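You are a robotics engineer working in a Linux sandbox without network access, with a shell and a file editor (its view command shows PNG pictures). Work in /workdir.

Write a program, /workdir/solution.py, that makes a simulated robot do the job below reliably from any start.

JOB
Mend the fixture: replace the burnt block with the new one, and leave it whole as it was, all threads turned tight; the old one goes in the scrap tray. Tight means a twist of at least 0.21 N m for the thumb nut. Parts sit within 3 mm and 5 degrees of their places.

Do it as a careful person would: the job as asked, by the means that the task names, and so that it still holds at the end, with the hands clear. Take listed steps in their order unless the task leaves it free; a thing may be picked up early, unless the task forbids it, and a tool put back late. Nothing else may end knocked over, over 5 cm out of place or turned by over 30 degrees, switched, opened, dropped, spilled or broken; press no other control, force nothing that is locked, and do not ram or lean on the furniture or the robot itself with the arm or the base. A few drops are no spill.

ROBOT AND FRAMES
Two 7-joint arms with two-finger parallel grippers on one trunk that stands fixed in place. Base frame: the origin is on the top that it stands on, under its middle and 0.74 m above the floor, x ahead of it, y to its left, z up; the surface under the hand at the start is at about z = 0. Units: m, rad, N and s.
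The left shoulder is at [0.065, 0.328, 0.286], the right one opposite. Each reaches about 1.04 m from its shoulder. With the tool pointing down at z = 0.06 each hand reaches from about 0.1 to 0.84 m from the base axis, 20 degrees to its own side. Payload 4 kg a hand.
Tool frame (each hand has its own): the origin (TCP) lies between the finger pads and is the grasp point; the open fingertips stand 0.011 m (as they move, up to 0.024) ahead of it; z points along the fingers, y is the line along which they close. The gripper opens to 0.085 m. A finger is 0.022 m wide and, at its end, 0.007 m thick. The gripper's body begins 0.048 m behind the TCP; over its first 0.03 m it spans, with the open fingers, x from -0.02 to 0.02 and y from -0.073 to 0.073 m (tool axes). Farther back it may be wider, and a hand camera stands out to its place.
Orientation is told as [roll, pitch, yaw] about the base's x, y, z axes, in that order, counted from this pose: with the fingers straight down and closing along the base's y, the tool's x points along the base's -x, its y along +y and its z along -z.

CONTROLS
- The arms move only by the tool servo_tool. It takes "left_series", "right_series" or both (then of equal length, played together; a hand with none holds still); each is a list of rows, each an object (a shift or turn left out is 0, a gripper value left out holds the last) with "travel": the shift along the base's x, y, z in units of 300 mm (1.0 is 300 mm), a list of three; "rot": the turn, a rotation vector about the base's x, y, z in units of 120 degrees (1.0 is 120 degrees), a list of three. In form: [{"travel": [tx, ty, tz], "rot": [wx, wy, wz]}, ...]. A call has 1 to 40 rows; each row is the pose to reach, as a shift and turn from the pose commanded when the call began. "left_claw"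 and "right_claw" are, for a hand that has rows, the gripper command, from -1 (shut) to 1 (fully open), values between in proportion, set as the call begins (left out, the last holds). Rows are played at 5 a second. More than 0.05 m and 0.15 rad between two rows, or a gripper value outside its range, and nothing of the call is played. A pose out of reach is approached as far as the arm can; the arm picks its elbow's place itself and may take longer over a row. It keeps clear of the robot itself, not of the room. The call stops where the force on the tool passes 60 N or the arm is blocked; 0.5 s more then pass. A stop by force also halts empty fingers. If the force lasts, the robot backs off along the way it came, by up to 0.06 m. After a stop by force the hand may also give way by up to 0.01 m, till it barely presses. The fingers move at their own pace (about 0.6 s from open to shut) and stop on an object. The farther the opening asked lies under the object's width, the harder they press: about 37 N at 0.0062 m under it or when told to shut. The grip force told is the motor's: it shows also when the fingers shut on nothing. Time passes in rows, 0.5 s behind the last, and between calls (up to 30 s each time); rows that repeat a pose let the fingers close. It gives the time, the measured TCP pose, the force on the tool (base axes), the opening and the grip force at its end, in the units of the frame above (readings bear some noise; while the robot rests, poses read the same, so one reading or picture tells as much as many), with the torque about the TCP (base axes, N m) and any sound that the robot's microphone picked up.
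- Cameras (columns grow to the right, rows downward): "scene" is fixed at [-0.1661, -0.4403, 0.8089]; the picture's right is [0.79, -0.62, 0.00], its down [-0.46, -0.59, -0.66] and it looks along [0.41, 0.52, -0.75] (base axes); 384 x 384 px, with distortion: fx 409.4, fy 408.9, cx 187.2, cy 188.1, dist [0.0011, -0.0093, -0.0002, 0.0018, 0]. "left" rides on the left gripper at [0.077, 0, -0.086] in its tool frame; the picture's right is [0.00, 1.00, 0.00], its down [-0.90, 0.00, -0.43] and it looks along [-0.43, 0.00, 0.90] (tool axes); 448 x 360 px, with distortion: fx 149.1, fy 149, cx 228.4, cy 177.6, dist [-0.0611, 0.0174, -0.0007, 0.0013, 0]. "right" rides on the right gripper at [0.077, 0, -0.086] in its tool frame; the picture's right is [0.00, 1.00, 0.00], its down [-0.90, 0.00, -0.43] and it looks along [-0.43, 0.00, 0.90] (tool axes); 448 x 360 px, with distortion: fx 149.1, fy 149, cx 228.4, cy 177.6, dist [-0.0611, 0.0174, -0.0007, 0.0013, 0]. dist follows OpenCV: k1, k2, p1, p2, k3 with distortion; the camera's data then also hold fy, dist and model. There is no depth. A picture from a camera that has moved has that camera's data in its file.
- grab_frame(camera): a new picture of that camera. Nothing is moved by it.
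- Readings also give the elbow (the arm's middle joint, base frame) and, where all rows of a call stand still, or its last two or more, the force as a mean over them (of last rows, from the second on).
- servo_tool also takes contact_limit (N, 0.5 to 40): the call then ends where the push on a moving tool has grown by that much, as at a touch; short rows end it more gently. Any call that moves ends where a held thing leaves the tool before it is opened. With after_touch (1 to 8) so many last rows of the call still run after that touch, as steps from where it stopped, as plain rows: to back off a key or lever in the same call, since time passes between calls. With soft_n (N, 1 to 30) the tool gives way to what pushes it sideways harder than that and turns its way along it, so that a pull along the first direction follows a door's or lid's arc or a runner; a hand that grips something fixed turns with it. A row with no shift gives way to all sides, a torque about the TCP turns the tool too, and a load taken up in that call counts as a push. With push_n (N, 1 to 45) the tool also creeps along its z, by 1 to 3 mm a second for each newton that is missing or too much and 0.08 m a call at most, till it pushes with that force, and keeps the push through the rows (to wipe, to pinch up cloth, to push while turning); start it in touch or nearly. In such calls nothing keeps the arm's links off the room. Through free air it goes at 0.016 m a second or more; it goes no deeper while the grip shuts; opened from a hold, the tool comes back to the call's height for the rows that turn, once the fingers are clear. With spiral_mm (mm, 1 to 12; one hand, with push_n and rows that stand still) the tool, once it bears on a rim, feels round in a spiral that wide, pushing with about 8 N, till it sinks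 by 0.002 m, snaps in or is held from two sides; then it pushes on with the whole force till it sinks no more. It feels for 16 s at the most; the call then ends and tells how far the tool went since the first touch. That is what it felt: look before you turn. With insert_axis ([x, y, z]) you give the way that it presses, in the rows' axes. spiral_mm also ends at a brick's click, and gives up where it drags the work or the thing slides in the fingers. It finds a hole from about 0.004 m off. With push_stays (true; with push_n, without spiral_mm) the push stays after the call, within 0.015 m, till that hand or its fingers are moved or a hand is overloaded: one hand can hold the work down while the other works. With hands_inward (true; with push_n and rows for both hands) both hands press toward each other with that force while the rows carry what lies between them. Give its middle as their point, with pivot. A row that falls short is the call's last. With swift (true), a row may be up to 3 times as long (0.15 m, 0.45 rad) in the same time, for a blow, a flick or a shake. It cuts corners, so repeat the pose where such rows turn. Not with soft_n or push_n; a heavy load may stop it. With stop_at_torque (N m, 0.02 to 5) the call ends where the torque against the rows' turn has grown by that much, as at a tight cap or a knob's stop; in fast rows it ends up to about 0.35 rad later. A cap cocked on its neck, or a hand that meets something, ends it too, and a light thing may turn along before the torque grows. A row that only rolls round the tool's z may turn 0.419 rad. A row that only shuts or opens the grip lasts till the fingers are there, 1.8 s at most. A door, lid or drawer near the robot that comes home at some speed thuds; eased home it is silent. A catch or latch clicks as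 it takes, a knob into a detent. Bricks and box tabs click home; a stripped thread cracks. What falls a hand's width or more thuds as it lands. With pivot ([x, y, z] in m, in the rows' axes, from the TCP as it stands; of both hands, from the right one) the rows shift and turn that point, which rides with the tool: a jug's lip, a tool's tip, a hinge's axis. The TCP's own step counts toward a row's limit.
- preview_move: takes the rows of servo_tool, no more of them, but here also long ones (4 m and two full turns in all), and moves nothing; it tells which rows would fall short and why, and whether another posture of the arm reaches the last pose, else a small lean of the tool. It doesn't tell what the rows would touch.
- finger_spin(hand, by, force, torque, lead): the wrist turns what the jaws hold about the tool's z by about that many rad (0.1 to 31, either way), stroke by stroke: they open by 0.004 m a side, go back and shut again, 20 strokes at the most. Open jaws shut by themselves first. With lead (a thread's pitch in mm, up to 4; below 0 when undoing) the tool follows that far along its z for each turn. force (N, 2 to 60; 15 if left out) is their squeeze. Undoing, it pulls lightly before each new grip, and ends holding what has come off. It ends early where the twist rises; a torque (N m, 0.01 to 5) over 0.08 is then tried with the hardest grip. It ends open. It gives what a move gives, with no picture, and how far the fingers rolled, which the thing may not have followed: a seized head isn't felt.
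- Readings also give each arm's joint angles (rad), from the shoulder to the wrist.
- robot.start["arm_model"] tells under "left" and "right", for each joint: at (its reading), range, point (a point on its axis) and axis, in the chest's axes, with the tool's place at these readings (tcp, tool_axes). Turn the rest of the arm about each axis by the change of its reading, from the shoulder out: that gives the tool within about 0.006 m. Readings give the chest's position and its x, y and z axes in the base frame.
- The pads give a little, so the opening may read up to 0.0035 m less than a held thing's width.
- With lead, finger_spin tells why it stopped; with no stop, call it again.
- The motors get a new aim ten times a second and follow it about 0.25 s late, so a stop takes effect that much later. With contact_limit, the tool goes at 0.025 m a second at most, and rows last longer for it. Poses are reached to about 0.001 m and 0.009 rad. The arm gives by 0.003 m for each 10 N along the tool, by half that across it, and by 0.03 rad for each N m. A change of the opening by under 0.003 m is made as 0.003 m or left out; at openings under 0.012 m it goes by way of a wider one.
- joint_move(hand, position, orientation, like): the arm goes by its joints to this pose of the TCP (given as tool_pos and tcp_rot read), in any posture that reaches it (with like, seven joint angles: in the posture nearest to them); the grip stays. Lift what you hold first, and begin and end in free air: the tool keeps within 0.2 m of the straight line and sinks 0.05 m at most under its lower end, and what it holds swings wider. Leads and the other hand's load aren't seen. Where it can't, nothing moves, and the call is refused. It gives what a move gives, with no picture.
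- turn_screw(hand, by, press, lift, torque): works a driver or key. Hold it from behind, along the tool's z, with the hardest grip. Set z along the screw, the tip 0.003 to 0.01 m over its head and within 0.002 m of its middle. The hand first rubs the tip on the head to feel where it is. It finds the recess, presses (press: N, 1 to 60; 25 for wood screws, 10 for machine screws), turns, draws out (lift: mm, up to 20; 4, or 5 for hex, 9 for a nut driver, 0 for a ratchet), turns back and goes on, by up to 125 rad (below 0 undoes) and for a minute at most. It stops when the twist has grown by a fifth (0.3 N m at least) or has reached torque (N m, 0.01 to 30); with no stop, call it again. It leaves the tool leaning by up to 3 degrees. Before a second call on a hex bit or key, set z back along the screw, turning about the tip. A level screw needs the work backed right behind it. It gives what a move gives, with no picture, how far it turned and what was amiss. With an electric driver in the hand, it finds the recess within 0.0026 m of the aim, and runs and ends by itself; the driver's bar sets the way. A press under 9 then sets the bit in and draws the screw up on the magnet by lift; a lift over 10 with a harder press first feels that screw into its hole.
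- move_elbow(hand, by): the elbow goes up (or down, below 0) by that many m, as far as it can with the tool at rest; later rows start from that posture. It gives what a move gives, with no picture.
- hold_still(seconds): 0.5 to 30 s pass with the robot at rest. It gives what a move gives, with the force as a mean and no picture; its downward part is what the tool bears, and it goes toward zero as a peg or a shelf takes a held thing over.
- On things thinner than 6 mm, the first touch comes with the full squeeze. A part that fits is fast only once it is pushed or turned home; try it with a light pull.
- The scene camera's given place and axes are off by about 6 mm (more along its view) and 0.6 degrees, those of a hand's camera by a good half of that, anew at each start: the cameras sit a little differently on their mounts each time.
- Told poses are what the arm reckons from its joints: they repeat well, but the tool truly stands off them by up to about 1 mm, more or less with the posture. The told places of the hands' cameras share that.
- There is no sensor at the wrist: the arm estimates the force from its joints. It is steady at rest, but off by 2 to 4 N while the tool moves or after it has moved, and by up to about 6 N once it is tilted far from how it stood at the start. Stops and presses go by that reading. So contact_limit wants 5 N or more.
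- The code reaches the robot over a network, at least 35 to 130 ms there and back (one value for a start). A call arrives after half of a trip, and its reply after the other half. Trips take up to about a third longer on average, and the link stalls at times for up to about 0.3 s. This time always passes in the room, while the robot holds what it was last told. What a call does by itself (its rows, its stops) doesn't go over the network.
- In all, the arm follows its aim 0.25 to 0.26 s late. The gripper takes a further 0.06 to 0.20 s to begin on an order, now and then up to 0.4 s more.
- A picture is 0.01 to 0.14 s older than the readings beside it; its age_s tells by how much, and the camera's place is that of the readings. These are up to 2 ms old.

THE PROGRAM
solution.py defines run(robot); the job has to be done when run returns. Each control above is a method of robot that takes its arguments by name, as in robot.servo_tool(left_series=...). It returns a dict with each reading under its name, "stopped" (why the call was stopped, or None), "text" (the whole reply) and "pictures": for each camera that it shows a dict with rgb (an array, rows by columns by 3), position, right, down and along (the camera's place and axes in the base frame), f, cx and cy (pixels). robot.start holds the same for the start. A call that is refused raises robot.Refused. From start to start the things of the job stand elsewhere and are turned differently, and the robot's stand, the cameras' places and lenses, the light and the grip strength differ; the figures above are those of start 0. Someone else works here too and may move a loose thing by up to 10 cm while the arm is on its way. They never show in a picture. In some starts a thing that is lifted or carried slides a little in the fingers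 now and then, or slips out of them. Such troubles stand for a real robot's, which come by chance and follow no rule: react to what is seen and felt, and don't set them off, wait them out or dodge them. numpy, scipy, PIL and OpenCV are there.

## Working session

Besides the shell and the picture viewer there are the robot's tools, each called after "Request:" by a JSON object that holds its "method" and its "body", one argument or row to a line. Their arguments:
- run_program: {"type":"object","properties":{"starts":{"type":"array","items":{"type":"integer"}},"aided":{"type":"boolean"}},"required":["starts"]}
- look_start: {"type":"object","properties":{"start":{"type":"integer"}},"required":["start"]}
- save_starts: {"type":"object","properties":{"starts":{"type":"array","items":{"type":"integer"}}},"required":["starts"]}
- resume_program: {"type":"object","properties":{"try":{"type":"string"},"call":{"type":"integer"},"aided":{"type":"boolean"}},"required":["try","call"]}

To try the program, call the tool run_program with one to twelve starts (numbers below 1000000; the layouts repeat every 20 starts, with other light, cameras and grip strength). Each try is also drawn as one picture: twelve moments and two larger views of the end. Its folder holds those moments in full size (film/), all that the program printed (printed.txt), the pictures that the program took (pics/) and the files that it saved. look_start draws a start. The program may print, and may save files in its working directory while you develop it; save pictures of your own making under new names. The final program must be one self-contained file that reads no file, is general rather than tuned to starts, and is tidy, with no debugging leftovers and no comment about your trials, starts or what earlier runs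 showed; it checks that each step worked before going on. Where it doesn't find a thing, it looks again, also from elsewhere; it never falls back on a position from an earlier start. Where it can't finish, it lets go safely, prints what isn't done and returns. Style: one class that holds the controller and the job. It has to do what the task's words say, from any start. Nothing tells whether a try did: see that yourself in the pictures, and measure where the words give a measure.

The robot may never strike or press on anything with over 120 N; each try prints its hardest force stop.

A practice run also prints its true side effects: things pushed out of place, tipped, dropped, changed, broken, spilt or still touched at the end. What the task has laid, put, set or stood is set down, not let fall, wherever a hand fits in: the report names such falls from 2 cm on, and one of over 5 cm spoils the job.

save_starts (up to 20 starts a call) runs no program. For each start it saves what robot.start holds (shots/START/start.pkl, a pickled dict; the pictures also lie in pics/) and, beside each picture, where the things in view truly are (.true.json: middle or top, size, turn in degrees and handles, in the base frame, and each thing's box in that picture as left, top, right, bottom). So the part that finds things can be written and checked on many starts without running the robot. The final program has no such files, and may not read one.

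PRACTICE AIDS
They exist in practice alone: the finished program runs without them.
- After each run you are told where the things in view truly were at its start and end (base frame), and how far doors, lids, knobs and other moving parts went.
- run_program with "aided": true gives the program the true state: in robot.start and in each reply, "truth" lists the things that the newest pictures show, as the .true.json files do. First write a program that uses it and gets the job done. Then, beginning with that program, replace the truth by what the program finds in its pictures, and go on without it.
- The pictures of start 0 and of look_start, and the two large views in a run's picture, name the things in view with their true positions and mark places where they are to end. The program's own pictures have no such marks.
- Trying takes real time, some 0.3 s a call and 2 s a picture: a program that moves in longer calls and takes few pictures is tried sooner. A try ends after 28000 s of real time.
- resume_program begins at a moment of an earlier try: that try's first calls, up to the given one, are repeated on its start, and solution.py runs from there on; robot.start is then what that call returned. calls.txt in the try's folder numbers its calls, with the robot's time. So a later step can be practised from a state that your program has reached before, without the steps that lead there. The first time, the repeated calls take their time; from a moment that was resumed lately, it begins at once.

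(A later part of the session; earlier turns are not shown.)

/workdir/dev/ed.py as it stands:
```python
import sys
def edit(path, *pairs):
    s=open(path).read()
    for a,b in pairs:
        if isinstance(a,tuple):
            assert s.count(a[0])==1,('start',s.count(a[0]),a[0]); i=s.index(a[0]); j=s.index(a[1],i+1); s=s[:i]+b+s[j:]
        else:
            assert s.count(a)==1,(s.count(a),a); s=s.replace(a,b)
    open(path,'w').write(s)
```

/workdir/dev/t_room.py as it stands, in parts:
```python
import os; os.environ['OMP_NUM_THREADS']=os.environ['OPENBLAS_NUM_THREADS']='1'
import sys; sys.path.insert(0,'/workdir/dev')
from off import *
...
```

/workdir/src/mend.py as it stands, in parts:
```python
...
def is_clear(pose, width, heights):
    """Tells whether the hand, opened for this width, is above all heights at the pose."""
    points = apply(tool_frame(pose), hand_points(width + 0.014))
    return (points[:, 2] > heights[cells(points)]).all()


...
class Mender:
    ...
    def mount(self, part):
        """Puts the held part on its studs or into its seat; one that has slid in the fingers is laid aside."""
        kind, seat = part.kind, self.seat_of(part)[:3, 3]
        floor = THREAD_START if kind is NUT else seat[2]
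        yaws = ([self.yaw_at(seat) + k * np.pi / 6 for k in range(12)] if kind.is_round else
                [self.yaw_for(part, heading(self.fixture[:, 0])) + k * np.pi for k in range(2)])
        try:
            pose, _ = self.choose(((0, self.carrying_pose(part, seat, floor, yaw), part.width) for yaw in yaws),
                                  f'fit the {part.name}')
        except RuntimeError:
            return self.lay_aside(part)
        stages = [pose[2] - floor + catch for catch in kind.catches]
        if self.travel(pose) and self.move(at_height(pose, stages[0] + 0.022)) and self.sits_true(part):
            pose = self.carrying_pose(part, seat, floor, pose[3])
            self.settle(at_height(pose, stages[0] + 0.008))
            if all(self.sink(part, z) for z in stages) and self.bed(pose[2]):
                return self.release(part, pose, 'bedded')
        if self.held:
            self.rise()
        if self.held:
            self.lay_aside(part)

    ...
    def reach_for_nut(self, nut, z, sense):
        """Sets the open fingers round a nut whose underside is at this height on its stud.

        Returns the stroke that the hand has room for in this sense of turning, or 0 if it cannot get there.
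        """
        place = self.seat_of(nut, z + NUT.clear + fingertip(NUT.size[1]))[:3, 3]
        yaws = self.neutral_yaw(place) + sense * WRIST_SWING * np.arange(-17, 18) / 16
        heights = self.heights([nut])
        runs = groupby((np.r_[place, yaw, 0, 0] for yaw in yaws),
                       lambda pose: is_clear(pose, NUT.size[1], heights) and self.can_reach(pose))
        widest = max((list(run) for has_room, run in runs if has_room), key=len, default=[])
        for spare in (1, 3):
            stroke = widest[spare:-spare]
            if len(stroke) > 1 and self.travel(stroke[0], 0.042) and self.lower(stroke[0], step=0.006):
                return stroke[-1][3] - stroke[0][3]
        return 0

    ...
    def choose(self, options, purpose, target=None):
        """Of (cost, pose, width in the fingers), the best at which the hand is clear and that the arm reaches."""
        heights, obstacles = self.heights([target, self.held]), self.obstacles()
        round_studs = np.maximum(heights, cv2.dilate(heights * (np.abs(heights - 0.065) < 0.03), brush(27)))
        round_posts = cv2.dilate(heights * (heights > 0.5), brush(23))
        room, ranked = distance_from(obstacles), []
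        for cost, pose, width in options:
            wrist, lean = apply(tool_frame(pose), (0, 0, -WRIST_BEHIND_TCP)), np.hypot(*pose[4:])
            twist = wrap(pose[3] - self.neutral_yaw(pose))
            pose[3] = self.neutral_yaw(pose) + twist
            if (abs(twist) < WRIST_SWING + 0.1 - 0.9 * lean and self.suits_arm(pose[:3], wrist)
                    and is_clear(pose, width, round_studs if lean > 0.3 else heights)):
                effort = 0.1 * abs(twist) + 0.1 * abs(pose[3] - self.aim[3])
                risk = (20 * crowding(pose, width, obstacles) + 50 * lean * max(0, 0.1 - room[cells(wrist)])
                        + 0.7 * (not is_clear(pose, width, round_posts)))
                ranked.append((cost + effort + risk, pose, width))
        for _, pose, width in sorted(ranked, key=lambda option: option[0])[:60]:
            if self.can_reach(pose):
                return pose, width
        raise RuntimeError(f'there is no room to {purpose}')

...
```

```bash
cd /workdir; cat > /tmp/e.py <<'E'
import sys; sys.path.insert(0,'/workdir/dev')
from ed import edit
edit('/workdir/src/mend.py',
("        round_posts = cv2.dilate(", "        near_posts = cv2.dilate("),
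("is_clear(pose, width, round_posts)", "is_clear(pose, width, near_posts)"),
('''        """Puts the held part on its studs or into its seat; one that has slid in the fingers is laid aside."""
''','''        """Puts the held part on its studs or into its seat; one that cannot go on as it is held is laid aside."""
'''),
('''        Returns the stroke that the hand has room for in this sense of turning, or 0 if it cannot get there.
''','''        Returns the stroke that the hand has room for in this sense of turning, with some to spare at both ends,
        or 0 if it cannot get there.
'''),
)
E
python /tmp/e.py; cp src/mend.py solution.py; cp src/mend.py dev/mend_049.py; diff dev/mend_043.py solution.py; python -m pyflakes solution.py 2>&1 | head; awk 'length>120' solution.py | wc -l; python -c "import solution"
```

```text
157c157
< POSTS = [disc(0.13, 0, 0.7, 0.06, 0.33), box(0.13, 0.05, 0, 0.7, -0.045), box(0.19, 0.055, 0, 0.125, -0.025),
---
> POSTS = [disc(0.094, 0, 0.7, 0.06, 0.33), box(0.13, 0.05, 0, 0.7, -0.045), box(0.19, 0.055, 0, 0.125, -0.025),
801c801
<         """Puts the held part on its studs or into its seat; one that has slid in the fingers is laid aside."""
---
>         """Puts the held part on its studs or into its seat; one that cannot go on as it is held is laid aside."""
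806,807c806,810
<         pose, _ = self.choose(((0, self.carrying_pose(part, seat, floor, yaw), part.width) for yaw in yaws),
<                               f'fit the {part.name}')
---
>         try:
>             pose, _ = self.choose(((0, self.carrying_pose(part, seat, floor, yaw), part.width) for yaw in yaws),
>                                   f'fit the {part.name}')
>         except RuntimeError:
>             return self.lay_aside(part)
848c851,852
<         Returns the stroke that the hand has room for in this sense of turning, or 0 if it cannot get there.
---
>         Returns the stroke that the hand has room for in this sense of turning, with some to spare at both ends,
>         or 0 if it cannot get there.
851c855
<         yaws = self.neutral_yaw(place) + sense * np.linspace(-WRIST_SWING, WRIST_SWING, 33)
---
>         yaws = self.neutral_yaw(place) + sense * WRIST_SWING * np.arange(-17, 18) / 16
853,858c857,863
<         runs = groupby(yaws, lambda yaw: is_clear(np.r_[place, yaw, 0, 0], NUT.size[1], heights))
<         widest = max((list(run) for has_room, run in runs if has_room), key=len, default=None)
<         if widest:
<             start = np.r_[place, widest[0], 0, 0]
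<             if self.travel(start, 0.042) and self.lower(start, step=0.006):
<                 return widest[-1] - widest[0]
---
>         runs = groupby((np.r_[place, yaw, 0, 0] for yaw in yaws),
>                        lambda pose: is_clear(pose, NUT.size[1], heights) and self.can_reach(pose))
>         widest = max((list(run) for has_room, run in runs if has_room), key=len, default=[])
>         for spare in (1, 3):
>             stroke = widest[spare:-spare]
>             if len(stroke) > 1 and self.travel(stroke[0], 0.042) and self.lower(stroke[0], step=0.006):
>                 return stroke[-1][3] - stroke[0][3]
1249a1255
>         near_posts = cv2.dilate(heights * (heights > 0.5), brush(23))
1258c1264,1265
<                 risk = 20 * crowding(pose, width, obstacles) + 50 * lean * max(0, 0.1 - room[cells(wrist)])
---
>                 risk = (20 * crowding(pose, width, obstacles) + 50 * lean * max(0, 0.1 - room[cells(wrist)])
>                         + 0.7 * (not is_clear(pose, width, near_posts)))
1260c1267
<         for _, pose, width in sorted(ranked, key=lambda option: option[0])[:30]:
---
>         for _, pose, width in sorted(ranked, key=lambda option: option[0])[:60]:
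python3.13: No module named pyflakes
0
```

Request:
{"method": "run_program", "body": {
  "starts": [260,261,262,263,264,265,266,267,268,269]
}}

```text
start 260: the program ran to its end; ended at 1155 s after 724 calls; force stops 0; side effects: none; picture: runs/049_start260/film.png
truly, at the start (base frame, m): new block middle [0.192, -0.017, 0.013], turned 38.0 degrees; nest plate middle [0.205, 0.13, 0.033], turned -90.0 degrees; bridge bar middle [0.205, 0.13, 0.065], turned -90.0 degrees; white sleeve middle [0.205, 0.19, 0.051], turned -90.0 degrees; white sleeve middle [0.205, 0.07, 0.051], turned -90.0 degrees; thumb nut middle [0.205, 0.19, 0.083], turned -90.0 degrees; thumb nut middle [0.205, 0.07, 0.083], turned -90.0 degrees; burnt block middle [0.205, 0.13, 0.025], turned -90.0 degrees; scrap tray top [0.145, -0.2, 0.004], turned -93.0 degrees; fixture leaflet middle [0.5, 0.174, 0.133], turned -84.0 degrees; scrap tray middle [0.145, -0.2, 0.014], turned -93.0 degrees
truly, at the end (base frame, m): new block middle [0.205, 0.13, 0.025], turned 90.0 degrees; nest plate middle [0.205, 0.13, 0.033], turned -90.0 degrees; bridge bar middle [0.205, 0.13, 0.065], turned -90.0 degrees; white sleeve middle [0.205, 0.07, 0.051], turned -86.0 degrees; thumb nut middle [0.205, 0.19, 0.083], turned -27.0 degrees; thumb nut middle [0.205, 0.07, 0.083], turned -9.0 degrees; burnt block middle [0.145, -0.199, 0.017], turned -117.0 degrees; scrap tray top [0.145, -0.2, 0.004], turned -93.0 degrees; scrap tray middle [0.145, -0.2, 0.014], turned -93.0 degrees

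start 261: the program ran to its end; ended at 1069 s after 661 calls; force stops 0; side effects: none; picture: runs/049_start261/film.png
truly, at the start (base frame, m): new block middle [0.068, 0.102, 0.013], turned 130.0 degrees; nest plate middle [0.205, 0.23, 0.033], turned -90.0 degrees; bridge bar middle [0.205, 0.23, 0.065], turned -90.0 degrees; white sleeve middle [0.205, 0.29, 0.051], turned -90.0 degrees; white sleeve middle [0.205, 0.17, 0.051], turned -90.0 degrees; thumb nut middle [0.205, 0.29, 0.083], turned -90.0 degrees; thumb nut middle [0.205, 0.17, 0.083], turned -90.0 degrees; burnt block middle [0.205, 0.23, 0.025], turned -90.0 degrees; scrap tray top [0.145, -0.1, 0.004], turned -93.0 degrees; fixture leaflet middle [0.442, 0.327, 0.133], turned -79.0 degrees
truly, at the end (base frame, m): new block middle [0.205, 0.23, 0.025], turned 90.0 degrees; nest plate middle [0.205, 0.231, 0.033], turned -90.0 degrees; bridge bar middle [0.206, 0.23, 0.065], turned -90.0 degrees; white sleeve middle [0.205, 0.29, 0.051], turned -83.0 degrees; white sleeve middle [0.205, 0.17, 0.051], turned -83.0 degrees; thumb nut middle [0.205, 0.29, 0.083], turned 78.0 degrees; thumb nut middle [0.205, 0.17, 0.083], turned 27.0 degrees; burnt block middle [0.146, -0.079, 0.017], turned -99.0 degrees; scrap tray top [0.145, -0.1, 0.004], turned -93.0 degrees; scrap tray middle [0.145, -0.1, 0.014], turned -93.0 degrees

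start 262: the program ran to its end; ended at 1022 s after 655 calls; force stops 0; side effects: none; picture: runs/049_start262/film.png
truly, at the start (base frame, m): new block middle [0.071, 0.093, 0.013], turned 64.0 degrees; nest plate middle [0.205, 0.13, 0.033], turned -90.0 degrees; bridge bar middle [0.205, 0.13, 0.065], turned -90.0 degrees; white sleeve middle [0.205, 0.19, 0.051], turned -90.0 degrees; white sleeve middle [0.205, 0.07, 0.051], turned -90.0 degrees; thumb nut middle [0.205, 0.19, 0.083], turned -90.0 degrees; thumb nut middle [0.205, 0.07, 0.083], turned -90.0 degrees; burnt block middle [0.205, 0.13, 0.025], turned -90.0 degrees; scrap tray top [0.137, -0.08, 0.004], turned -98.0 degrees; fixture leaflet middle [0.471, 0.171, 0.133], turned -78.0 degrees; scrap tray middle [0.137, -0.08, 0.014], turned -98.0 degrees
truly, at the end (base frame, m): new block middle [0.205, 0.13, 0.025], turned 90.0 degrees; nest plate middle [0.205, 0.13, 0.033], turned -90.0 degrees; bridge bar middle [0.206, 0.13, 0.065], turned -90.0 degrees; white sleeve middle [0.206, 0.07, 0.051], turned -98.0 degrees; thumb nut middle [0.205, 0.19, 0.083], turned 26.0 degrees; thumb nut middle [0.205, 0.07, 0.083], turned 23.0 degrees; burnt block middle [0.138, -0.079, 0.017], turned -97.0 degrees; scrap tray top [0.137, -0.08, 0.004], turned -98.0 degrees; scrap tray middle [0.137, -0.08, 0.014], turned -98.0 degrees

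start 263: the program ran to its end; ended at 993 s after 637 calls; force stops 0; side effects: none; picture: runs/049_start263/film.png
truly, at the start (base frame, m): new block middle [0.056, 0.166, 0.013], turned 140.0 degrees; nest plate middle [0.205, 0.13, 0.033], turned -90.0 degrees; bridge bar middle [0.205, 0.13, 0.065], turned -90.0 degrees; thumb nut middle [0.205, 0.19, 0.083], turned -90.0 degrees; thumb nut middle [0.205, 0.07, 0.083], turned -90.0 degrees; scrap tray top [0.154, -0.057, 0.004], turned -25.0 degrees; fixture leaflet middle [0.473, 0.202, 0.133], turned -75.0 degrees; scrap tray middle [0.154, -0.057, 0.014], turned -25.0 degrees
truly, at the end (base frame, m): new block middle [0.205, 0.13, 0.025], turned -90.0 degrees; nest plate middle [0.205, 0.129, 0.033], turned -90.0 degrees; bridge bar middle [0.204, 0.129, 0.065], turned -90.0 degrees; white sleeve middle [0.204, 0.19, 0.051], turned -99.0 degrees; thumb nut middle [0.205, 0.19, 0.083], turned 1.0 degrees; thumb nut middle [0.205, 0.07, 0.083], turned 22.0 degrees; burnt block middle [0.154, -0.056, 0.017], turned -100.0 degrees; scrap tray top [0.154, -0.057, 0.004], turned -25.0 degrees; scrap tray middle [0.154, -0.057, 0.014], turned -25.0 degrees

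start 264: the program ran to its end; ended at 1104 s after 688 calls; force stops 0; side effects: none; picture: runs/049_start264/film.png
truly, at the start (base frame, m): new block middle [0.213, -0.049, 0.013], turned 167.0 degrees; nest plate middle [0.205, 0.13, 0.033], turned -90.0 degrees; bridge bar middle [0.205, 0.13, 0.065], turned -90.0 degrees; white sleeve middle [0.205, 0.19, 0.051], turned -90.0 degrees; white sleeve middle [0.205, 0.07, 0.051], turned -90.0 degrees; thumb nut middle [0.205, 0.19, 0.083], turned -90.0 degrees; thumb nut middle [0.205, 0.07, 0.083], turned -90.0 degrees; scrap tray top [0.145, -0.2, 0.004], turned -93.0 degrees; fixture leaflet middle [0.503, 0.203, 0.133], turned -93.0 degrees; scrap tray middle [0.145, -0.2, 0.014], turned -93.0 degrees
truly, at the end (base frame, m): new block middle [0.205, 0.13, 0.025], turned -90.0 degrees; nest plate middle [0.205, 0.13, 0.033], turned -90.0 degrees; bridge bar middle [0.205, 0.13, 0.065], turned 90.0 degrees; white sleeve middle [0.205, 0.19, 0.051], turned -100.0 degrees; white sleeve middle [0.205, 0.07, 0.051], turned -57.0 degrees; thumb nut middle [0.205, 0.19, 0.083], turned 17.0 degrees; thumb nut middle [0.205, 0.07, 0.083], turned 22.0 degrees; burnt block middle [0.15, -0.202, 0.017], turned -122.0 degrees; scrap tray top [0.145, -0.2, 0.004], turned -93.0 degrees; scrap tray middle [0.145, -0.2, 0.014], turned -93.0 degrees

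start 265: the program ran to its end; ended at 1032 s after 638 calls; force stops 0; side effects: none; picture: runs/049_start265/film.png
truly, at the start (base frame, m): new block middle [0.236, 0.169, 0.013], turned 52.0 degrees; nest plate middle [0.155, 0.13, 0.033], turned -90.0 degrees; bridge bar middle [0.155, 0.13, 0.065], turned -90.0 degrees; white sleeve middle [0.155, 0.19, 0.051], turned -90.0 degrees; white sleeve middle [0.155, 0.07, 0.051], turned -90.0 degrees; thumb nut middle [0.155, 0.19, 0.083], turned -90.0 degrees; thumb nut middle [0.155, 0.07, 0.083], turned -90.0 degrees; scrap tray top [0.189, -0.132, 0.004], turned -176.0 degrees; fixture leaflet middle [0.423, 0.082, 0.133], turned -81.0 degrees; scrap tray middle [0.189, -0.132, 0.014], turned -176.0 degrees
truly, at the end (base frame, m): new block middle [0.155, 0.13, 0.025], turned 90.0 degrees; nest plate middle [0.154, 0.13, 0.033], turned -90.0 degrees; bridge bar middle [0.155, 0.129, 0.065], turned -90.0 degrees; white sleeve middle [0.155, 0.191, 0.051], turned -102.0 degrees; white sleeve middle [0.156, 0.07, 0.051], turned -99.0 degrees; thumb nut middle [0.155, 0.19, 0.083], turned 5.0 degrees; thumb nut middle [0.155, 0.07, 0.083], turned 156.0 degrees; burnt block middle [0.209, -0.128, 0.017], turned -125.0 degrees; scrap tray top [0.189, -0.132, 0.004], turned -176.0 degrees; scrap tray middle [0.189, -0.132, 0.014], turned -176.0 degrees; fixture leaflet middle [0.423, 0.082, 0.133], turned -81.0 degrees

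start 266: the program ran to its end; ended at 972 s after 636 calls; force stops 0; side effects: none; picture: runs/049_start266/film.png
truly, at the start (base frame, m): new block middle [0.073, 0.092, 0.013], turned -102.0 degrees; nest plate middle [0.205, 0.13, 0.033], turned -90.0 degrees; bridge bar middle [0.205, 0.13, 0.065], turned -90.0 degrees; thumb nut middle [0.205, 0.19, 0.083], turned -90.0 degrees; thumb nut middle [0.205, 0.07, 0.083], turned -90.0 degrees; scrap tray top [0.145, -0.2, 0.004], turned -93.0 degrees; fixture leaflet middle [0.463, 0.147, 0.133], turned -84.0 degrees; scrap tray middle [0.145, -0.2, 0.014], turned -93.0 degrees
truly, at the end (base frame, m): new block middle [0.205, 0.13, 0.025], turned -90.0 degrees; nest plate middle [0.205, 0.13, 0.033], turned -90.0 degrees; bridge bar middle [0.205, 0.13, 0.065], turned -90.0 degrees; white sleeve middle [0.205, 0.07, 0.051], turned -112.0 degrees; thumb nut middle [0.205, 0.19, 0.083], turned 115.0 degrees; thumb nut middle [0.205, 0.07, 0.083], turned 15.0 degrees; burnt block middle [0.147, -0.202, 0.017], turned -117.0 degrees; scrap tray top [0.145, -0.2, 0.004], turned -93.0 degrees; scrap tray middle [0.145, -0.2, 0.014], turned -93.0 degrees

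start 267: the program ran to its end; ended at 1012 s after 658 calls; force stops 0; side effects: none; picture: runs/049_start267/film.png
truly, at the start (base frame, m): new block middle [0.111, 0.202, 0.013], turned -62.0 degrees; nest plate middle [0.205, 0.13, 0.033], turned -90.0 degrees; bridge bar middle [0.205, 0.13, 0.065], turned -90.0 degrees; white sleeve middle [0.205, 0.19, 0.051], turned -90.0 degrees; white sleeve middle [0.205, 0.07, 0.051], turned -90.0 degrees; thumb nut middle [0.205, 0.19, 0.083], turned -90.0 degrees; thumb nut middle [0.205, 0.07, 0.083], turned -90.0 degrees; burnt block middle [0.205, 0.13, 0.025], turned -90.0 degrees; scrap tray top [0.145, -0.2, 0.004], turned -93.0 degrees; fixture leaflet middle [0.439, 0.176, 0.133], turned -82.0 degrees
truly, at the end (base frame, m): new block middle [0.205, 0.13, 0.025], turned -90.0 degrees; nest plate middle [0.205, 0.131, 0.033], turned -90.0 degrees; bridge bar middle [0.204, 0.129, 0.065], turned -90.0 degrees; white sleeve middle [0.205, 0.19, 0.051], turned -99.0 degrees; white sleeve middle [0.205, 0.07, 0.051], turned -72.0 degrees; thumb nut middle [0.205, 0.19, 0.083], turned 33.0 degrees; thumb nut middle [0.205, 0.07, 0.083], turned 10.0 degrees; burnt block middle [0.147, -0.204, 0.017], turned -119.0 degrees; scrap tray top [0.145, -0.2, 0.004], turned -93.0 degrees; scrap tray middle [0.145, -0.2, 0.014], turned -93.0 degrees

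start 268: the program ran to its end; ended at 982 s after 638 calls; force stops 0; side effects: none; picture: runs/049_start268/film.png
truly, at the start (base frame, m): new block middle [0.245, -0.015, 0.013], turned 31.0 degrees; nest plate middle [0.205, 0.13, 0.033], turned -90.0 degrees; bridge bar middle [0.205, 0.13, 0.065], turned -90.0 degrees; thumb nut middle [0.205, 0.19, 0.083], turned -90.0 degrees; thumb nut middle [0.205, 0.07, 0.083], turned -90.0 degrees; scrap tray top [0.145, -0.2, 0.004], turned -93.0 degrees; fixture leaflet middle [0.497, 0.179, 0.133], turned -82.0 degrees; scrap tray middle [0.145, -0.2, 0.014], turned -93.0 degrees
truly, at the end (base frame, m): new block middle [0.205, 0.13, 0.025], turned 90.0 degrees; nest plate middle [0.205, 0.13, 0.033], turned -90.0 degrees; bridge bar middle [0.205, 0.131, 0.065], turned -90.0 degrees; white sleeve middle [0.205, 0.07, 0.051], turned -86.0 degrees; thumb nut middle [0.205, 0.19, 0.083], turned 12.0 degrees; thumb nut middle [0.205, 0.07, 0.083], turned -6.0 degrees; burnt block middle [0.149, -0.203, 0.017], turned -119.0 degrees; scrap tray top [0.145, -0.2, 0.004], turned -93.0 degrees; scrap tray middle [0.145, -0.2, 0.014], turned -93.0 degrees

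start 269: the program ran to its end; ended at 970 s after 632 calls; force stops 0; side effects: none; picture: runs/049_start269/film.png
truly, at the start (base frame, m): new block middle [0.073, 0.101, 0.013], turned -60.0 degrees; nest plate middle [0.205, 0.13, 0.033], turned -90.0 degrees; bridge bar middle [0.205, 0.13, 0.065], turned -90.0 degrees; white sleeve middle [0.205, 0.19, 0.051], turned -90.0 degrees; white sleeve middle [0.205, 0.07, 0.051], turned -90.0 degrees; thumb nut middle [0.205, 0.19, 0.083], turned -90.0 degrees; thumb nut middle [0.205, 0.07, 0.083], turned -90.0 degrees; scrap tray top [0.26, -0.077, 0.004], turned 121.0 degrees; fixture leaflet middle [0.477, 0.247, 0.133], turned -77.0 degrees; scrap tray middle [0.26, -0.077, 0.014], turned 121.0 degrees
truly, at the end (base frame, m): new block middle [0.205, 0.13, 0.025], turned -90.0 degrees; nest plate middle [0.205, 0.13, 0.033], turned -90.0 degrees; bridge bar middle [0.205, 0.13, 0.065], turned -90.0 degrees; thumb nut middle [0.205, 0.19, 0.083], turned 39.0 degrees; thumb nut middle [0.205, 0.07, 0.083], turned 87.0 degrees; burnt block middle [0.262, -0.076, 0.017], turned -119.0 degrees; scrap tray top [0.26, -0.077, 0.004], turned 121.0 degrees; scrap tray middle [0.26, -0.077, 0.014], turned 121.0 degrees
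```

Request:
{"method": "run_program", "body": {
  "starts": [270,271,272,273,274,275,276,277,278,279]
}}

```text
start 270: the program ran to its end; ended at 1059 s after 655 calls; force stops 0; side effects: none; picture: runs/050_start270/film.png
truly, at the start (base frame, m): new block middle [0.08, 0.118, 0.013], turned 18.0 degrees; nest plate middle [0.205, 0.23, 0.033], turned -90.0 degrees; bridge bar middle [0.205, 0.23, 0.065], turned -90.0 degrees; white sleeve middle [0.205, 0.29, 0.051], turned -90.0 degrees; white sleeve middle [0.205, 0.17, 0.051], turned -90.0 degrees; thumb nut middle [0.205, 0.29, 0.083], turned -90.0 degrees; thumb nut middle [0.205, 0.17, 0.083], turned -90.0 degrees; burnt block middle [0.205, 0.23, 0.025], turned -90.0 degrees; scrap tray top [0.232, -0.053, 0.004], turned 173.0 degrees; fixture leaflet middle [0.489, 0.291, 0.133], turned -91.0 degrees; scrap tray middle [0.232, -0.053, 0.014], turned 173.0 degrees
truly, at the end (base frame, m): new block middle [0.205, 0.23, 0.025], turned 90.0 degrees; nest plate middle [0.205, 0.231, 0.033], turned -90.0 degrees; bridge bar middle [0.205, 0.23, 0.065], turned -90.0 degrees; white sleeve middle [0.205, 0.291, 0.051], turned -79.0 degrees; white sleeve middle [0.205, 0.17, 0.051], turned -73.0 degrees; thumb nut middle [0.205, 0.29, 0.083], turned 81.0 degrees; thumb nut middle [0.205, 0.17, 0.083], turned 21.0 degrees; burnt block middle [0.232, -0.05, 0.017], turned -121.0 degrees; scrap tray top [0.232, -0.053, 0.004], turned 173.0 degrees; scrap tray middle [0.232, -0.053, 0.014], turned 173.0 degrees

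start 271: the program ran to its end; ended at 1043 s after 651 calls; force stops 0; side effects: none; picture: runs/050_start271/film.png
truly, at the start (base frame, m): nest plate middle [0.155, 0.13, 0.033], turned -90.0 degrees; bridge bar middle [0.155, 0.13, 0.065], turned -90.0 degrees; white sleeve middle [0.155, 0.19, 0.051], turned -90.0 degrees; white sleeve middle [0.155, 0.07, 0.051], turned -90.0 degrees; thumb nut middle [0.155, 0.19, 0.083], turned -90.0 degrees; thumb nut middle [0.155, 0.07, 0.083], turned -90.0 degrees; burnt block middle [0.155, 0.13, 0.025], turned -90.0 degrees; scrap tray top [0.217, -0.137, 0.004], turned 116.0 degrees; fixture leaflet middle [0.455, 0.124, 0.133], turned -93.0 degrees; scrap tray middle [0.217, -0.137, 0.014], turned 116.0 degrees
truly, at the end (base frame, m): new block middle [0.155, 0.13, 0.025], turned -90.0 degrees; nest plate middle [0.156, 0.13, 0.033], turned -90.0 degrees; bridge bar middle [0.155, 0.13, 0.065], turned -90.0 degrees; white sleeve middle [0.155, 0.19, 0.051], turned -103.0 degrees; white sleeve middle [0.155, 0.07, 0.051], turned -85.0 degrees; thumb nut middle [0.155, 0.19, 0.083], turned 31.0 degrees; thumb nut middle [0.155, 0.07, 0.083], turned 115.0 degrees; burnt block middle [0.219, -0.136, 0.017], turned -128.0 degrees; scrap tray top [0.217, -0.137, 0.004], turned 116.0 degrees; scrap tray middle [0.217, -0.137, 0.014], turned 116.0 degrees; fixture leaflet middle [0.455, 0.124, 0.133], turned -93.0 degrees

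start 272: the program ran to its end; ended at 1185 s after 724 calls; force stops 0; side effects: none; picture: runs/050_start272/film.png
truly, at the start (base frame, m): new block middle [0.141, -0.022, 0.013], turned -131.0 degrees; nest plate middle [0.105, 0.13, 0.033], turned -90.0 degrees; bridge bar middle [0.105, 0.13, 0.065], turned -90.0 degrees; white sleeve middle [0.105, 0.19, 0.051], turned -90.0 degrees; white sleeve middle [0.105, 0.07, 0.051], turned -90.0 degrees; thumb nut middle [0.105, 0.19, 0.083], turned -90.0 degrees; thumb nut middle [0.105, 0.07, 0.083], turned -90.0 degrees; scrap tray top [0.045, -0.2, 0.004], turned -93.0 degrees; fixture leaflet middle [0.338, 0.143, 0.133], turned -86.0 degrees
truly, at the end (base frame, m): new block middle [0.105, 0.13, 0.025], turned -90.0 degrees; nest plate middle [0.105, 0.13, 0.033], turned -90.0 degrees; bridge bar middle [0.105, 0.13, 0.065], turned -90.0 degrees; white sleeve middle [0.105, 0.07, 0.051], turned -66.0 degrees; thumb nut middle [0.105, 0.19, 0.083], turned 112.0 degrees; thumb nut middle [0.105, 0.07, 0.083], turned 128.0 degrees; burnt block middle [0.047, -0.176, 0.017], turned -117.0 degrees; scrap tray top [0.045, -0.2, 0.004], turned -93.0 degrees; scrap tray middle [0.045, -0.2, 0.014], turned -93.0 degrees

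start 273: the program ran to its end; ended at 1063 s after 687 calls; force stops 0; side effects: none; picture: runs/050_start273/film.png
truly, at the start (base frame, m): new block middle [0.201, 0.025, 0.013], turned 158.0 degrees; nest plate middle [0.155, 0.18, 0.033], turned -90.0 degrees; bridge bar middle [0.155, 0.18, 0.065], turned -90.0 degrees; white sleeve middle [0.155, 0.24, 0.051], turned -90.0 degrees; white sleeve middle [0.155, 0.12, 0.051], turned -90.0 degrees; thumb nut middle [0.155, 0.24, 0.083], turned -90.0 degrees; thumb nut middle [0.155, 0.12, 0.083], turned -90.0 degrees; scrap tray top [0.095, -0.15, 0.004], turned -93.0 degrees; fixture leaflet middle [0.438, 0.185, 0.133], turned -86.0 degrees
truly, at the end (base frame, m): new block middle [0.155, 0.18, 0.025], turned -90.0 degrees; nest plate middle [0.155, 0.18, 0.033], turned -90.0 degrees; bridge bar middle [0.156, 0.18, 0.065], turned -90.0 degrees; white sleeve middle [0.156, 0.12, 0.051], turned 11.0 degrees; thumb nut middle [0.155, 0.24, 0.083], turned 17.0 degrees; thumb nut middle [0.155, 0.12, 0.083], turned 54.0 degrees; burnt block middle [0.098, -0.148, 0.017], turned -129.0 degrees; scrap tray top [0.095, -0.15, 0.004], turned -93.0 degrees; scrap tray middle [0.095, -0.15, 0.014], turned -93.0 degrees

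start 274: the program ran to its end; ended at 1016 s after 663 calls; force stops 0; side effects: none; picture: runs/050_start274/film.png
truly, at the start (base frame, m): new block middle [0.175, -0.083, 0.013], turned -111.0 degrees; nest plate middle [0.205, 0.13, 0.033], turned -90.0 degrees; bridge bar middle [0.205, 0.13, 0.065], turned -90.0 degrees; white sleeve middle [0.205, 0.19, 0.051], turned -90.0 degrees; white sleeve middle [0.205, 0.07, 0.051], turned -90.0 degrees; thumb nut middle [0.205, 0.19, 0.083], turned -90.0 degrees; thumb nut middle [0.205, 0.07, 0.083], turned -90.0 degrees; scrap tray top [0.145, -0.2, 0.004], turned -93.0 degrees; fixture leaflet middle [0.444, 0.226, 0.133], turned -88.0 degrees; scrap tray middle [0.145, -0.2, 0.014], turned -93.0 degrees
truly, at the end (base frame, m): new block middle [0.205, 0.13, 0.025], turned -90.0 degrees; nest plate middle [0.205, 0.13, 0.033], turned -90.0 degrees; bridge bar middle [0.205, 0.131, 0.065], turned -90.0 degrees; white sleeve middle [0.205, 0.19, 0.051], turned -85.0 degrees; white sleeve middle [0.205, 0.07, 0.051], turned -88.0 degrees; thumb nut middle [0.205, 0.19, 0.083], turned 22.0 degrees; thumb nut middle [0.205, 0.07, 0.083], turned -1.0 degrees; burnt block middle [0.15, -0.201, 0.017], turned -113.0 degrees; scrap tray top [0.145, -0.2, 0.004], turned -93.0 degrees; scrap tray middle [0.145, -0.2, 0.014], turned -93.0 degrees

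start 275: the program ran to its end; ended at 1081 s after 670 calls; force stops 0; side effects: none; picture: runs/050_start275/film.png
truly, at the start (base frame, m): new block middle [0.305, 0.113, 0.013], turned 67.0 degrees; nest plate middle [0.205, 0.08, 0.033], turned -90.0 degrees; bridge bar middle [0.205, 0.08, 0.065], turned -90.0 degrees; white sleeve middle [0.205, 0.14, 0.051], turned -90.0 degrees; white sleeve middle [0.205, 0.02, 0.051], turned -90.0 degrees; thumb nut middle [0.205, 0.14, 0.083], turned -90.0 degrees; thumb nut middle [0.205, 0.02, 0.083], turned -90.0 degrees; scrap tray top [0.243, -0.159, 0.004], turned -26.0 degrees; fixture leaflet middle [0.474, 0.168, 0.133], turned -82.0 degrees; scrap tray middle [0.243, -0.159, 0.014], turned -26.0 degrees
truly, at the end (base frame, m): new block middle [0.205, 0.08, 0.025], turned 90.0 degrees; nest plate middle [0.205, 0.08, 0.033], turned -90.0 degrees; bridge bar middle [0.204, 0.08, 0.065], turned -90.0 degrees; white sleeve middle [0.205, 0.14, 0.051], turned -85.0 degrees; white sleeve middle [0.205, 0.019, 0.051], turned -80.0 degrees; thumb nut middle [0.205, 0.14, 0.083], turned 35.0 degrees; thumb nut middle [0.205, 0.02, 0.083], turned 52.0 degrees; burnt block middle [0.243, -0.157, 0.017], turned -128.0 degrees; scrap tray top [0.243, -0.159, 0.004], turned -26.0 degrees; scrap tray middle [0.243, -0.159, 0.014], turned -26.0 degrees

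start 276: the program ran to its end; ended at 1059 s after 692 calls; force stops 0; side effects: none; picture: runs/050_start276/film.png
truly, at the start (base frame, m): new block middle [0.268, -0.123, 0.013], turned -134.0 degrees; nest plate middle [0.205, 0.13, 0.033], turned -90.0 degrees; bridge bar middle [0.205, 0.13, 0.065], turned -90.0 degrees; white sleeve middle [0.205, 0.19, 0.051], turned -90.0 degrees; white sleeve middle [0.205, 0.07, 0.051], turned -90.0 degrees; thumb nut middle [0.205, 0.19, 0.083], turned -90.0 degrees; thumb nut middle [0.205, 0.07, 0.083], turned -90.0 degrees; burnt block middle [0.205, 0.13, 0.025], turned -90.0 degrees; fixture leaflet middle [0.47, 0.225, 0.133], turned -78.0 degrees; scrap tray middle [0.145, -0.2, 0.014], turned -93.0 degrees
truly, at the end (base frame, m): new block middle [0.205, 0.13, 0.025], turned -90.0 degrees; nest plate middle [0.205, 0.13, 0.033], turned -90.0 degrees; bridge bar middle [0.205, 0.129, 0.065], turned -90.0 degrees; white sleeve middle [0.205, 0.19, 0.051], turned -72.0 degrees; white sleeve middle [0.205, 0.069, 0.051], turned -76.0 degrees; thumb nut middle [0.205, 0.19, 0.083], turned 22.0 degrees; thumb nut middle [0.205, 0.07, 0.083], turned 12.0 degrees; burnt block middle [0.149, -0.205, 0.017], turned -120.0 degrees; scrap tray top [0.145, -0.2, 0.004], turned -93.0 degrees; scrap tray middle [0.145, -0.2, 0.014], turned -93.0 degrees

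start 277: the program ran to its end; ended at 1040 s after 677 calls; force stops 0; side effects: none; picture: runs/050_start277/film.png
truly, at the start (base frame, m): new block middle [0.282, -0.093, 0.013], turned 81.0 degrees; nest plate middle [0.195, -0.23, 0.033], turned 90.0 degrees; bridge bar middle [0.195, -0.23, 0.065], turned 90.0 degrees; white sleeve middle [0.195, -0.29, 0.051], turned 90.0 degrees; white sleeve middle [0.195, -0.17, 0.051], turned 90.0 degrees; thumb nut middle [0.195, -0.29, 0.083], turned 90.0 degrees; thumb nut middle [0.195, -0.17, 0.083], turned 90.0 degrees; burnt block middle [0.195, -0.23, 0.025], turned 90.0 degrees; scrap tray top [0.255, 0.1, 0.004], turned 87.0 degrees
truly, at the end (base frame, m): nest plate middle [0.195, -0.23, 0.033], turned 90.0 degrees; bridge bar middle [0.195, -0.23, 0.065], turned 90.0 degrees; thumb nut middle [0.195, -0.29, 0.083], turned 121.0 degrees; thumb nut middle [0.195, -0.17, 0.083], turned -104.0 degrees; burnt block middle [0.256, 0.098, 0.017], turned 121.0 degrees; scrap tray top [0.255, 0.1, 0.004], turned 87.0 degrees; scrap tray middle [0.255, 0.1, 0.014], turned 87.0 degrees

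start 278: the program ran to its end; ended at 1102 s after 676 calls; force stops 0; side effects: none; picture: runs/050_start278/film.png
truly, at the start (base frame, m): new block middle [0.239, 0.074, 0.013], turned -136.0 degrees; nest plate middle [0.205, 0.23, 0.033], turned -90.0 degrees; bridge bar middle [0.205, 0.23, 0.065], turned -90.0 degrees; white sleeve middle [0.205, 0.29, 0.051], turned -90.0 degrees; white sleeve middle [0.205, 0.17, 0.051], turned -90.0 degrees; thumb nut middle [0.205, 0.29, 0.083], turned -90.0 degrees; thumb nut middle [0.205, 0.17, 0.083], turned -90.0 degrees; burnt block middle [0.205, 0.23, 0.025], turned -90.0 degrees; scrap tray top [0.145, -0.1, 0.004], turned -93.0 degrees; fixture leaflet middle [0.441, 0.221, 0.133], turned -86.0 degrees; scrap tray middle [0.145, -0.1, 0.014], turned -93.0 degrees
truly, at the end (base frame, m): new block middle [0.205, 0.23, 0.025], turned -90.0 degrees; nest plate middle [0.205, 0.23, 0.033], turned -90.0 degrees; bridge bar middle [0.205, 0.23, 0.065], turned -90.0 degrees; white sleeve middle [0.205, 0.17, 0.051], turned -100.0 degrees; thumb nut middle [0.205, 0.29, 0.083], turned -87.0 degrees; thumb nut middle [0.205, 0.17, 0.083], turned 51.0 degrees; burnt block middle [0.147, -0.079, 0.017], turned -99.0 degrees; scrap tray top [0.145, -0.1, 0.004], turned -93.0 degrees; scrap tray middle [0.145, -0.1, 0.014], turned -93.0 degrees

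start 279: the program ran to its end; ended at 1289 s after 799 calls; force stops 0; side effects: none; picture: runs/050_start279/film.png
truly, at the start (base frame, m): new block middle [0.125, 0.227, 0.013], turned -84.0 degrees; nest plate middle [0.205, 0.13, 0.033], turned -90.0 degrees; bridge bar middle [0.205, 0.13, 0.065], turned -90.0 degrees; thumb nut middle [0.205, 0.19, 0.083], turned -90.0 degrees; thumb nut middle [0.205, 0.07, 0.083], turned -90.0 degrees; scrap tray top [0.207, -0.156, 0.004], turned 125.0 degrees; fixture leaflet middle [0.461, 0.255, 0.133], turned -77.0 degrees; scrap tray middle [0.207, -0.156, 0.014], turned 125.0 degrees
truly, at the end (base frame, m): new block middle [0.205, 0.13, 0.025], turned -90.0 degrees; nest plate middle [0.205, 0.13, 0.033], turned -90.0 degrees; bridge bar middle [0.205, 0.13, 0.065], turned -90.0 degrees; white sleeve middle [0.205, 0.07, 0.051], turned -104.0 degrees; thumb nut middle [0.205, 0.19, 0.083], turned -100.0 degrees; thumb nut middle [0.205, 0.07, 0.083], turned 8.0 degrees; burnt block middle [0.21, -0.156, 0.017], turned -120.0 degrees; scrap tray top [0.207, -0.156, 0.004], turned 125.0 degrees; scrap tray middle [0.207, -0.156, 0.014], turned 125.0 degrees
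```

View /workdir/runs/049_start269/film.png

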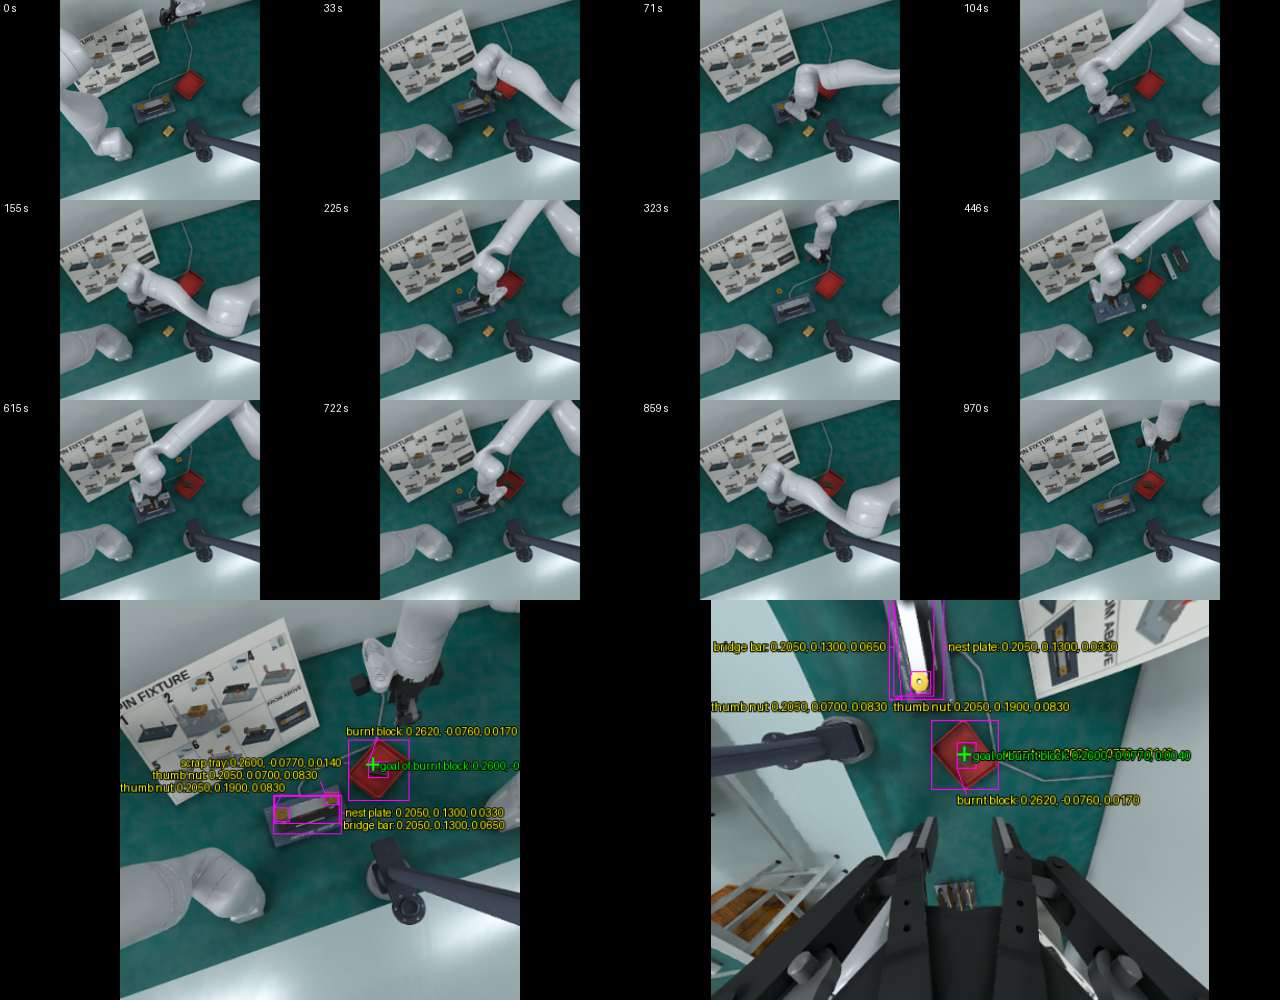

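```bash
cd /workdir; cat runs/049_*/printed.txt runs/050_*/printed.txt | wc -c; cmp solution.py runs/050_start279/solution.py && echo same
for d in runs/047_* runs/048_*; do echo $d lost:$(grep -c -i "left the\|leaves\|slipped\|no longer" $d/out.txt) thud:$(grep -c -i "thud" $d/out.txt) slid:$(grep -c "sits_true FALSE\|bed FALSE" $d/out.txt) pickfail:$(grep -c "pick FALSE" $d/out.txt); done
grep -h -o "STOP stopped in row [0-9]* ([a-z]* hand): [a-z ]*" runs/047_*/out.txt runs/048_*/out.txt | sed 's/row [0-9]* ([a-z]* hand)//' | sort | uniq -c
python - <<'E'
import glob,cv2,numpy as np
fs=sorted(glob.glob('/workdir/runs/050_start277/pics/*left.png'))
print(len(fs))
sel=fs[-40:][::2]
ims=[cv2.resize(cv2.imread(f)[20:260,84:364],(280,240)) for f in sel]
for im,f in zip(ims,sel): cv2.putText(im,f.split('/')[-1][:3],(4,16),0,0.5,(255,255,255),1)
cv2.imwrite('/tmp/m.png',np.vstack([np.hstack(ims[i:i+5]) for i in range(0,20,5)]))
E
```

```text
0
same
runs/047_start213 lost:1 thud:0 slid:1 pickfail:1
runs/047_start217 lost:0 thud:0 slid:0 pickfail:0
runs/047_start221 lost:0 thud:0 slid:0 pickfail:0
runs/047_start232 lost:0 thud:0 slid:2 pickfail:1
runs/047_start233 lost:0 thud:0 slid:0 pickfail:0
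runs/047_start237 lost:0 thud:0 slid:0 pickfail:1
runs/048_start240 lost:1 thud:0 slid:1 pickfail:1
runs/048_start242 lost:0 thud:0 slid:0 pickfail:0
runs/048_start243 lost:1 thud:0 slid:1 pickfail:2
runs/048_start244 lost:0 thud:0 slid:0 pickfail:0
runs/048_start245 lost:0 thud:0 slid:0 pickfail:0
runs/048_start250 lost:2 thud:0 slid:0 pickfail:2
runs/048_start251 lost:0 thud:0 slid:0 pickfail:0
runs/048_start252 lost:0 thud:0 slid:0 pickfail:1
runs/048_start253 lost:0 thud:0 slid:0 pickfail:0
runs/048_start255 lost:0 thud:0 slid:0 pickfail:1
runs/048_start257 lost:0 thud:0 slid:0 pickfail:0
runs/048_start258 lost:0 thud:0 slid:0 pickfail:0
    125 STOP stopped in : the force on the tool changed by as much as was asked
      5 STOP stopped in : the held thing left the tool
79
```

View /tmp/m.png

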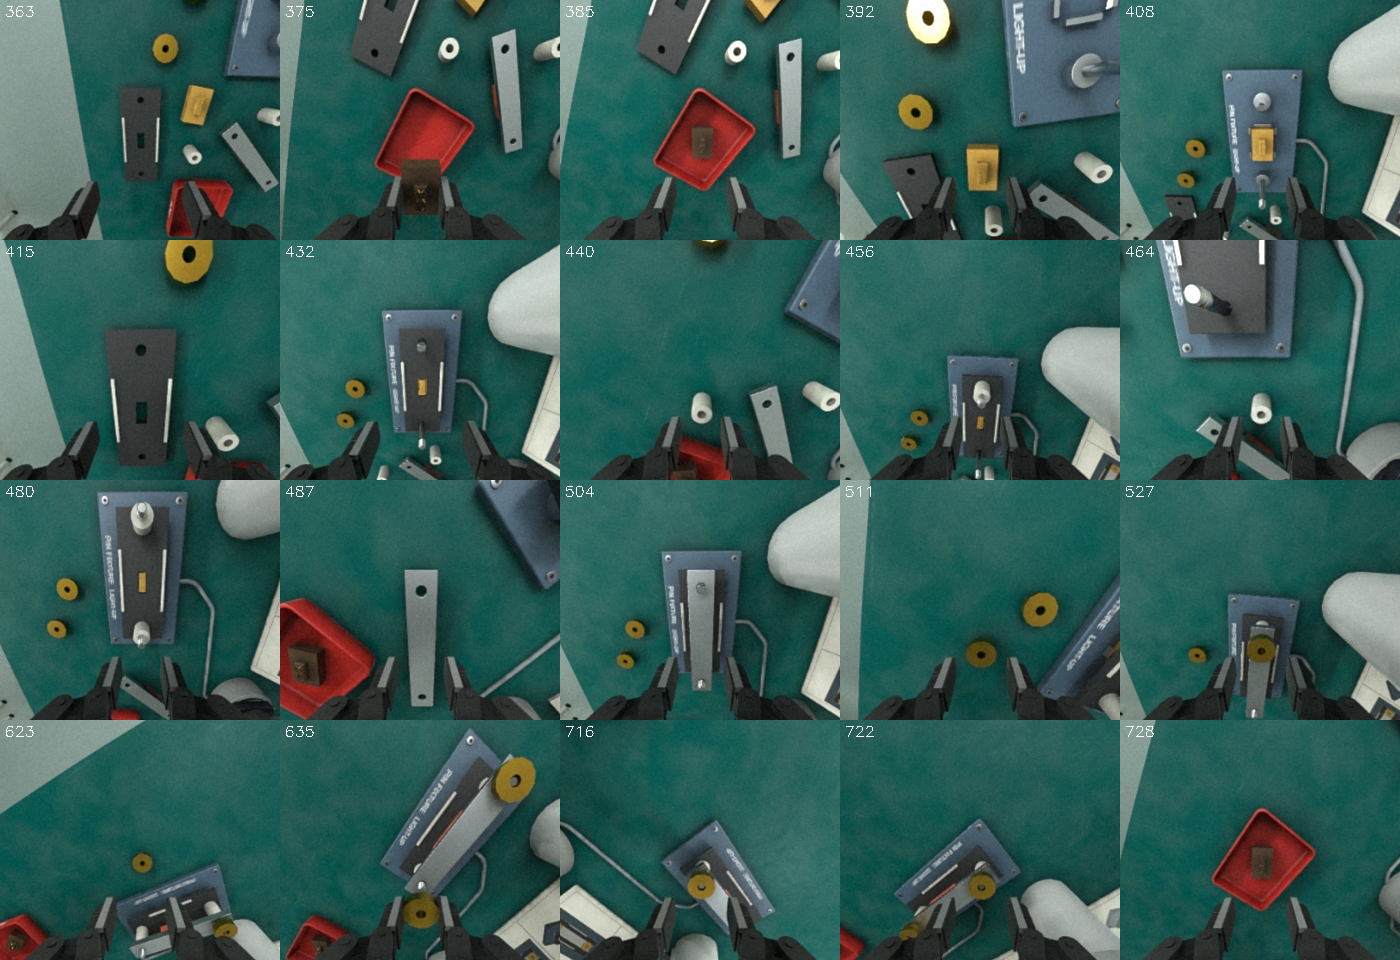

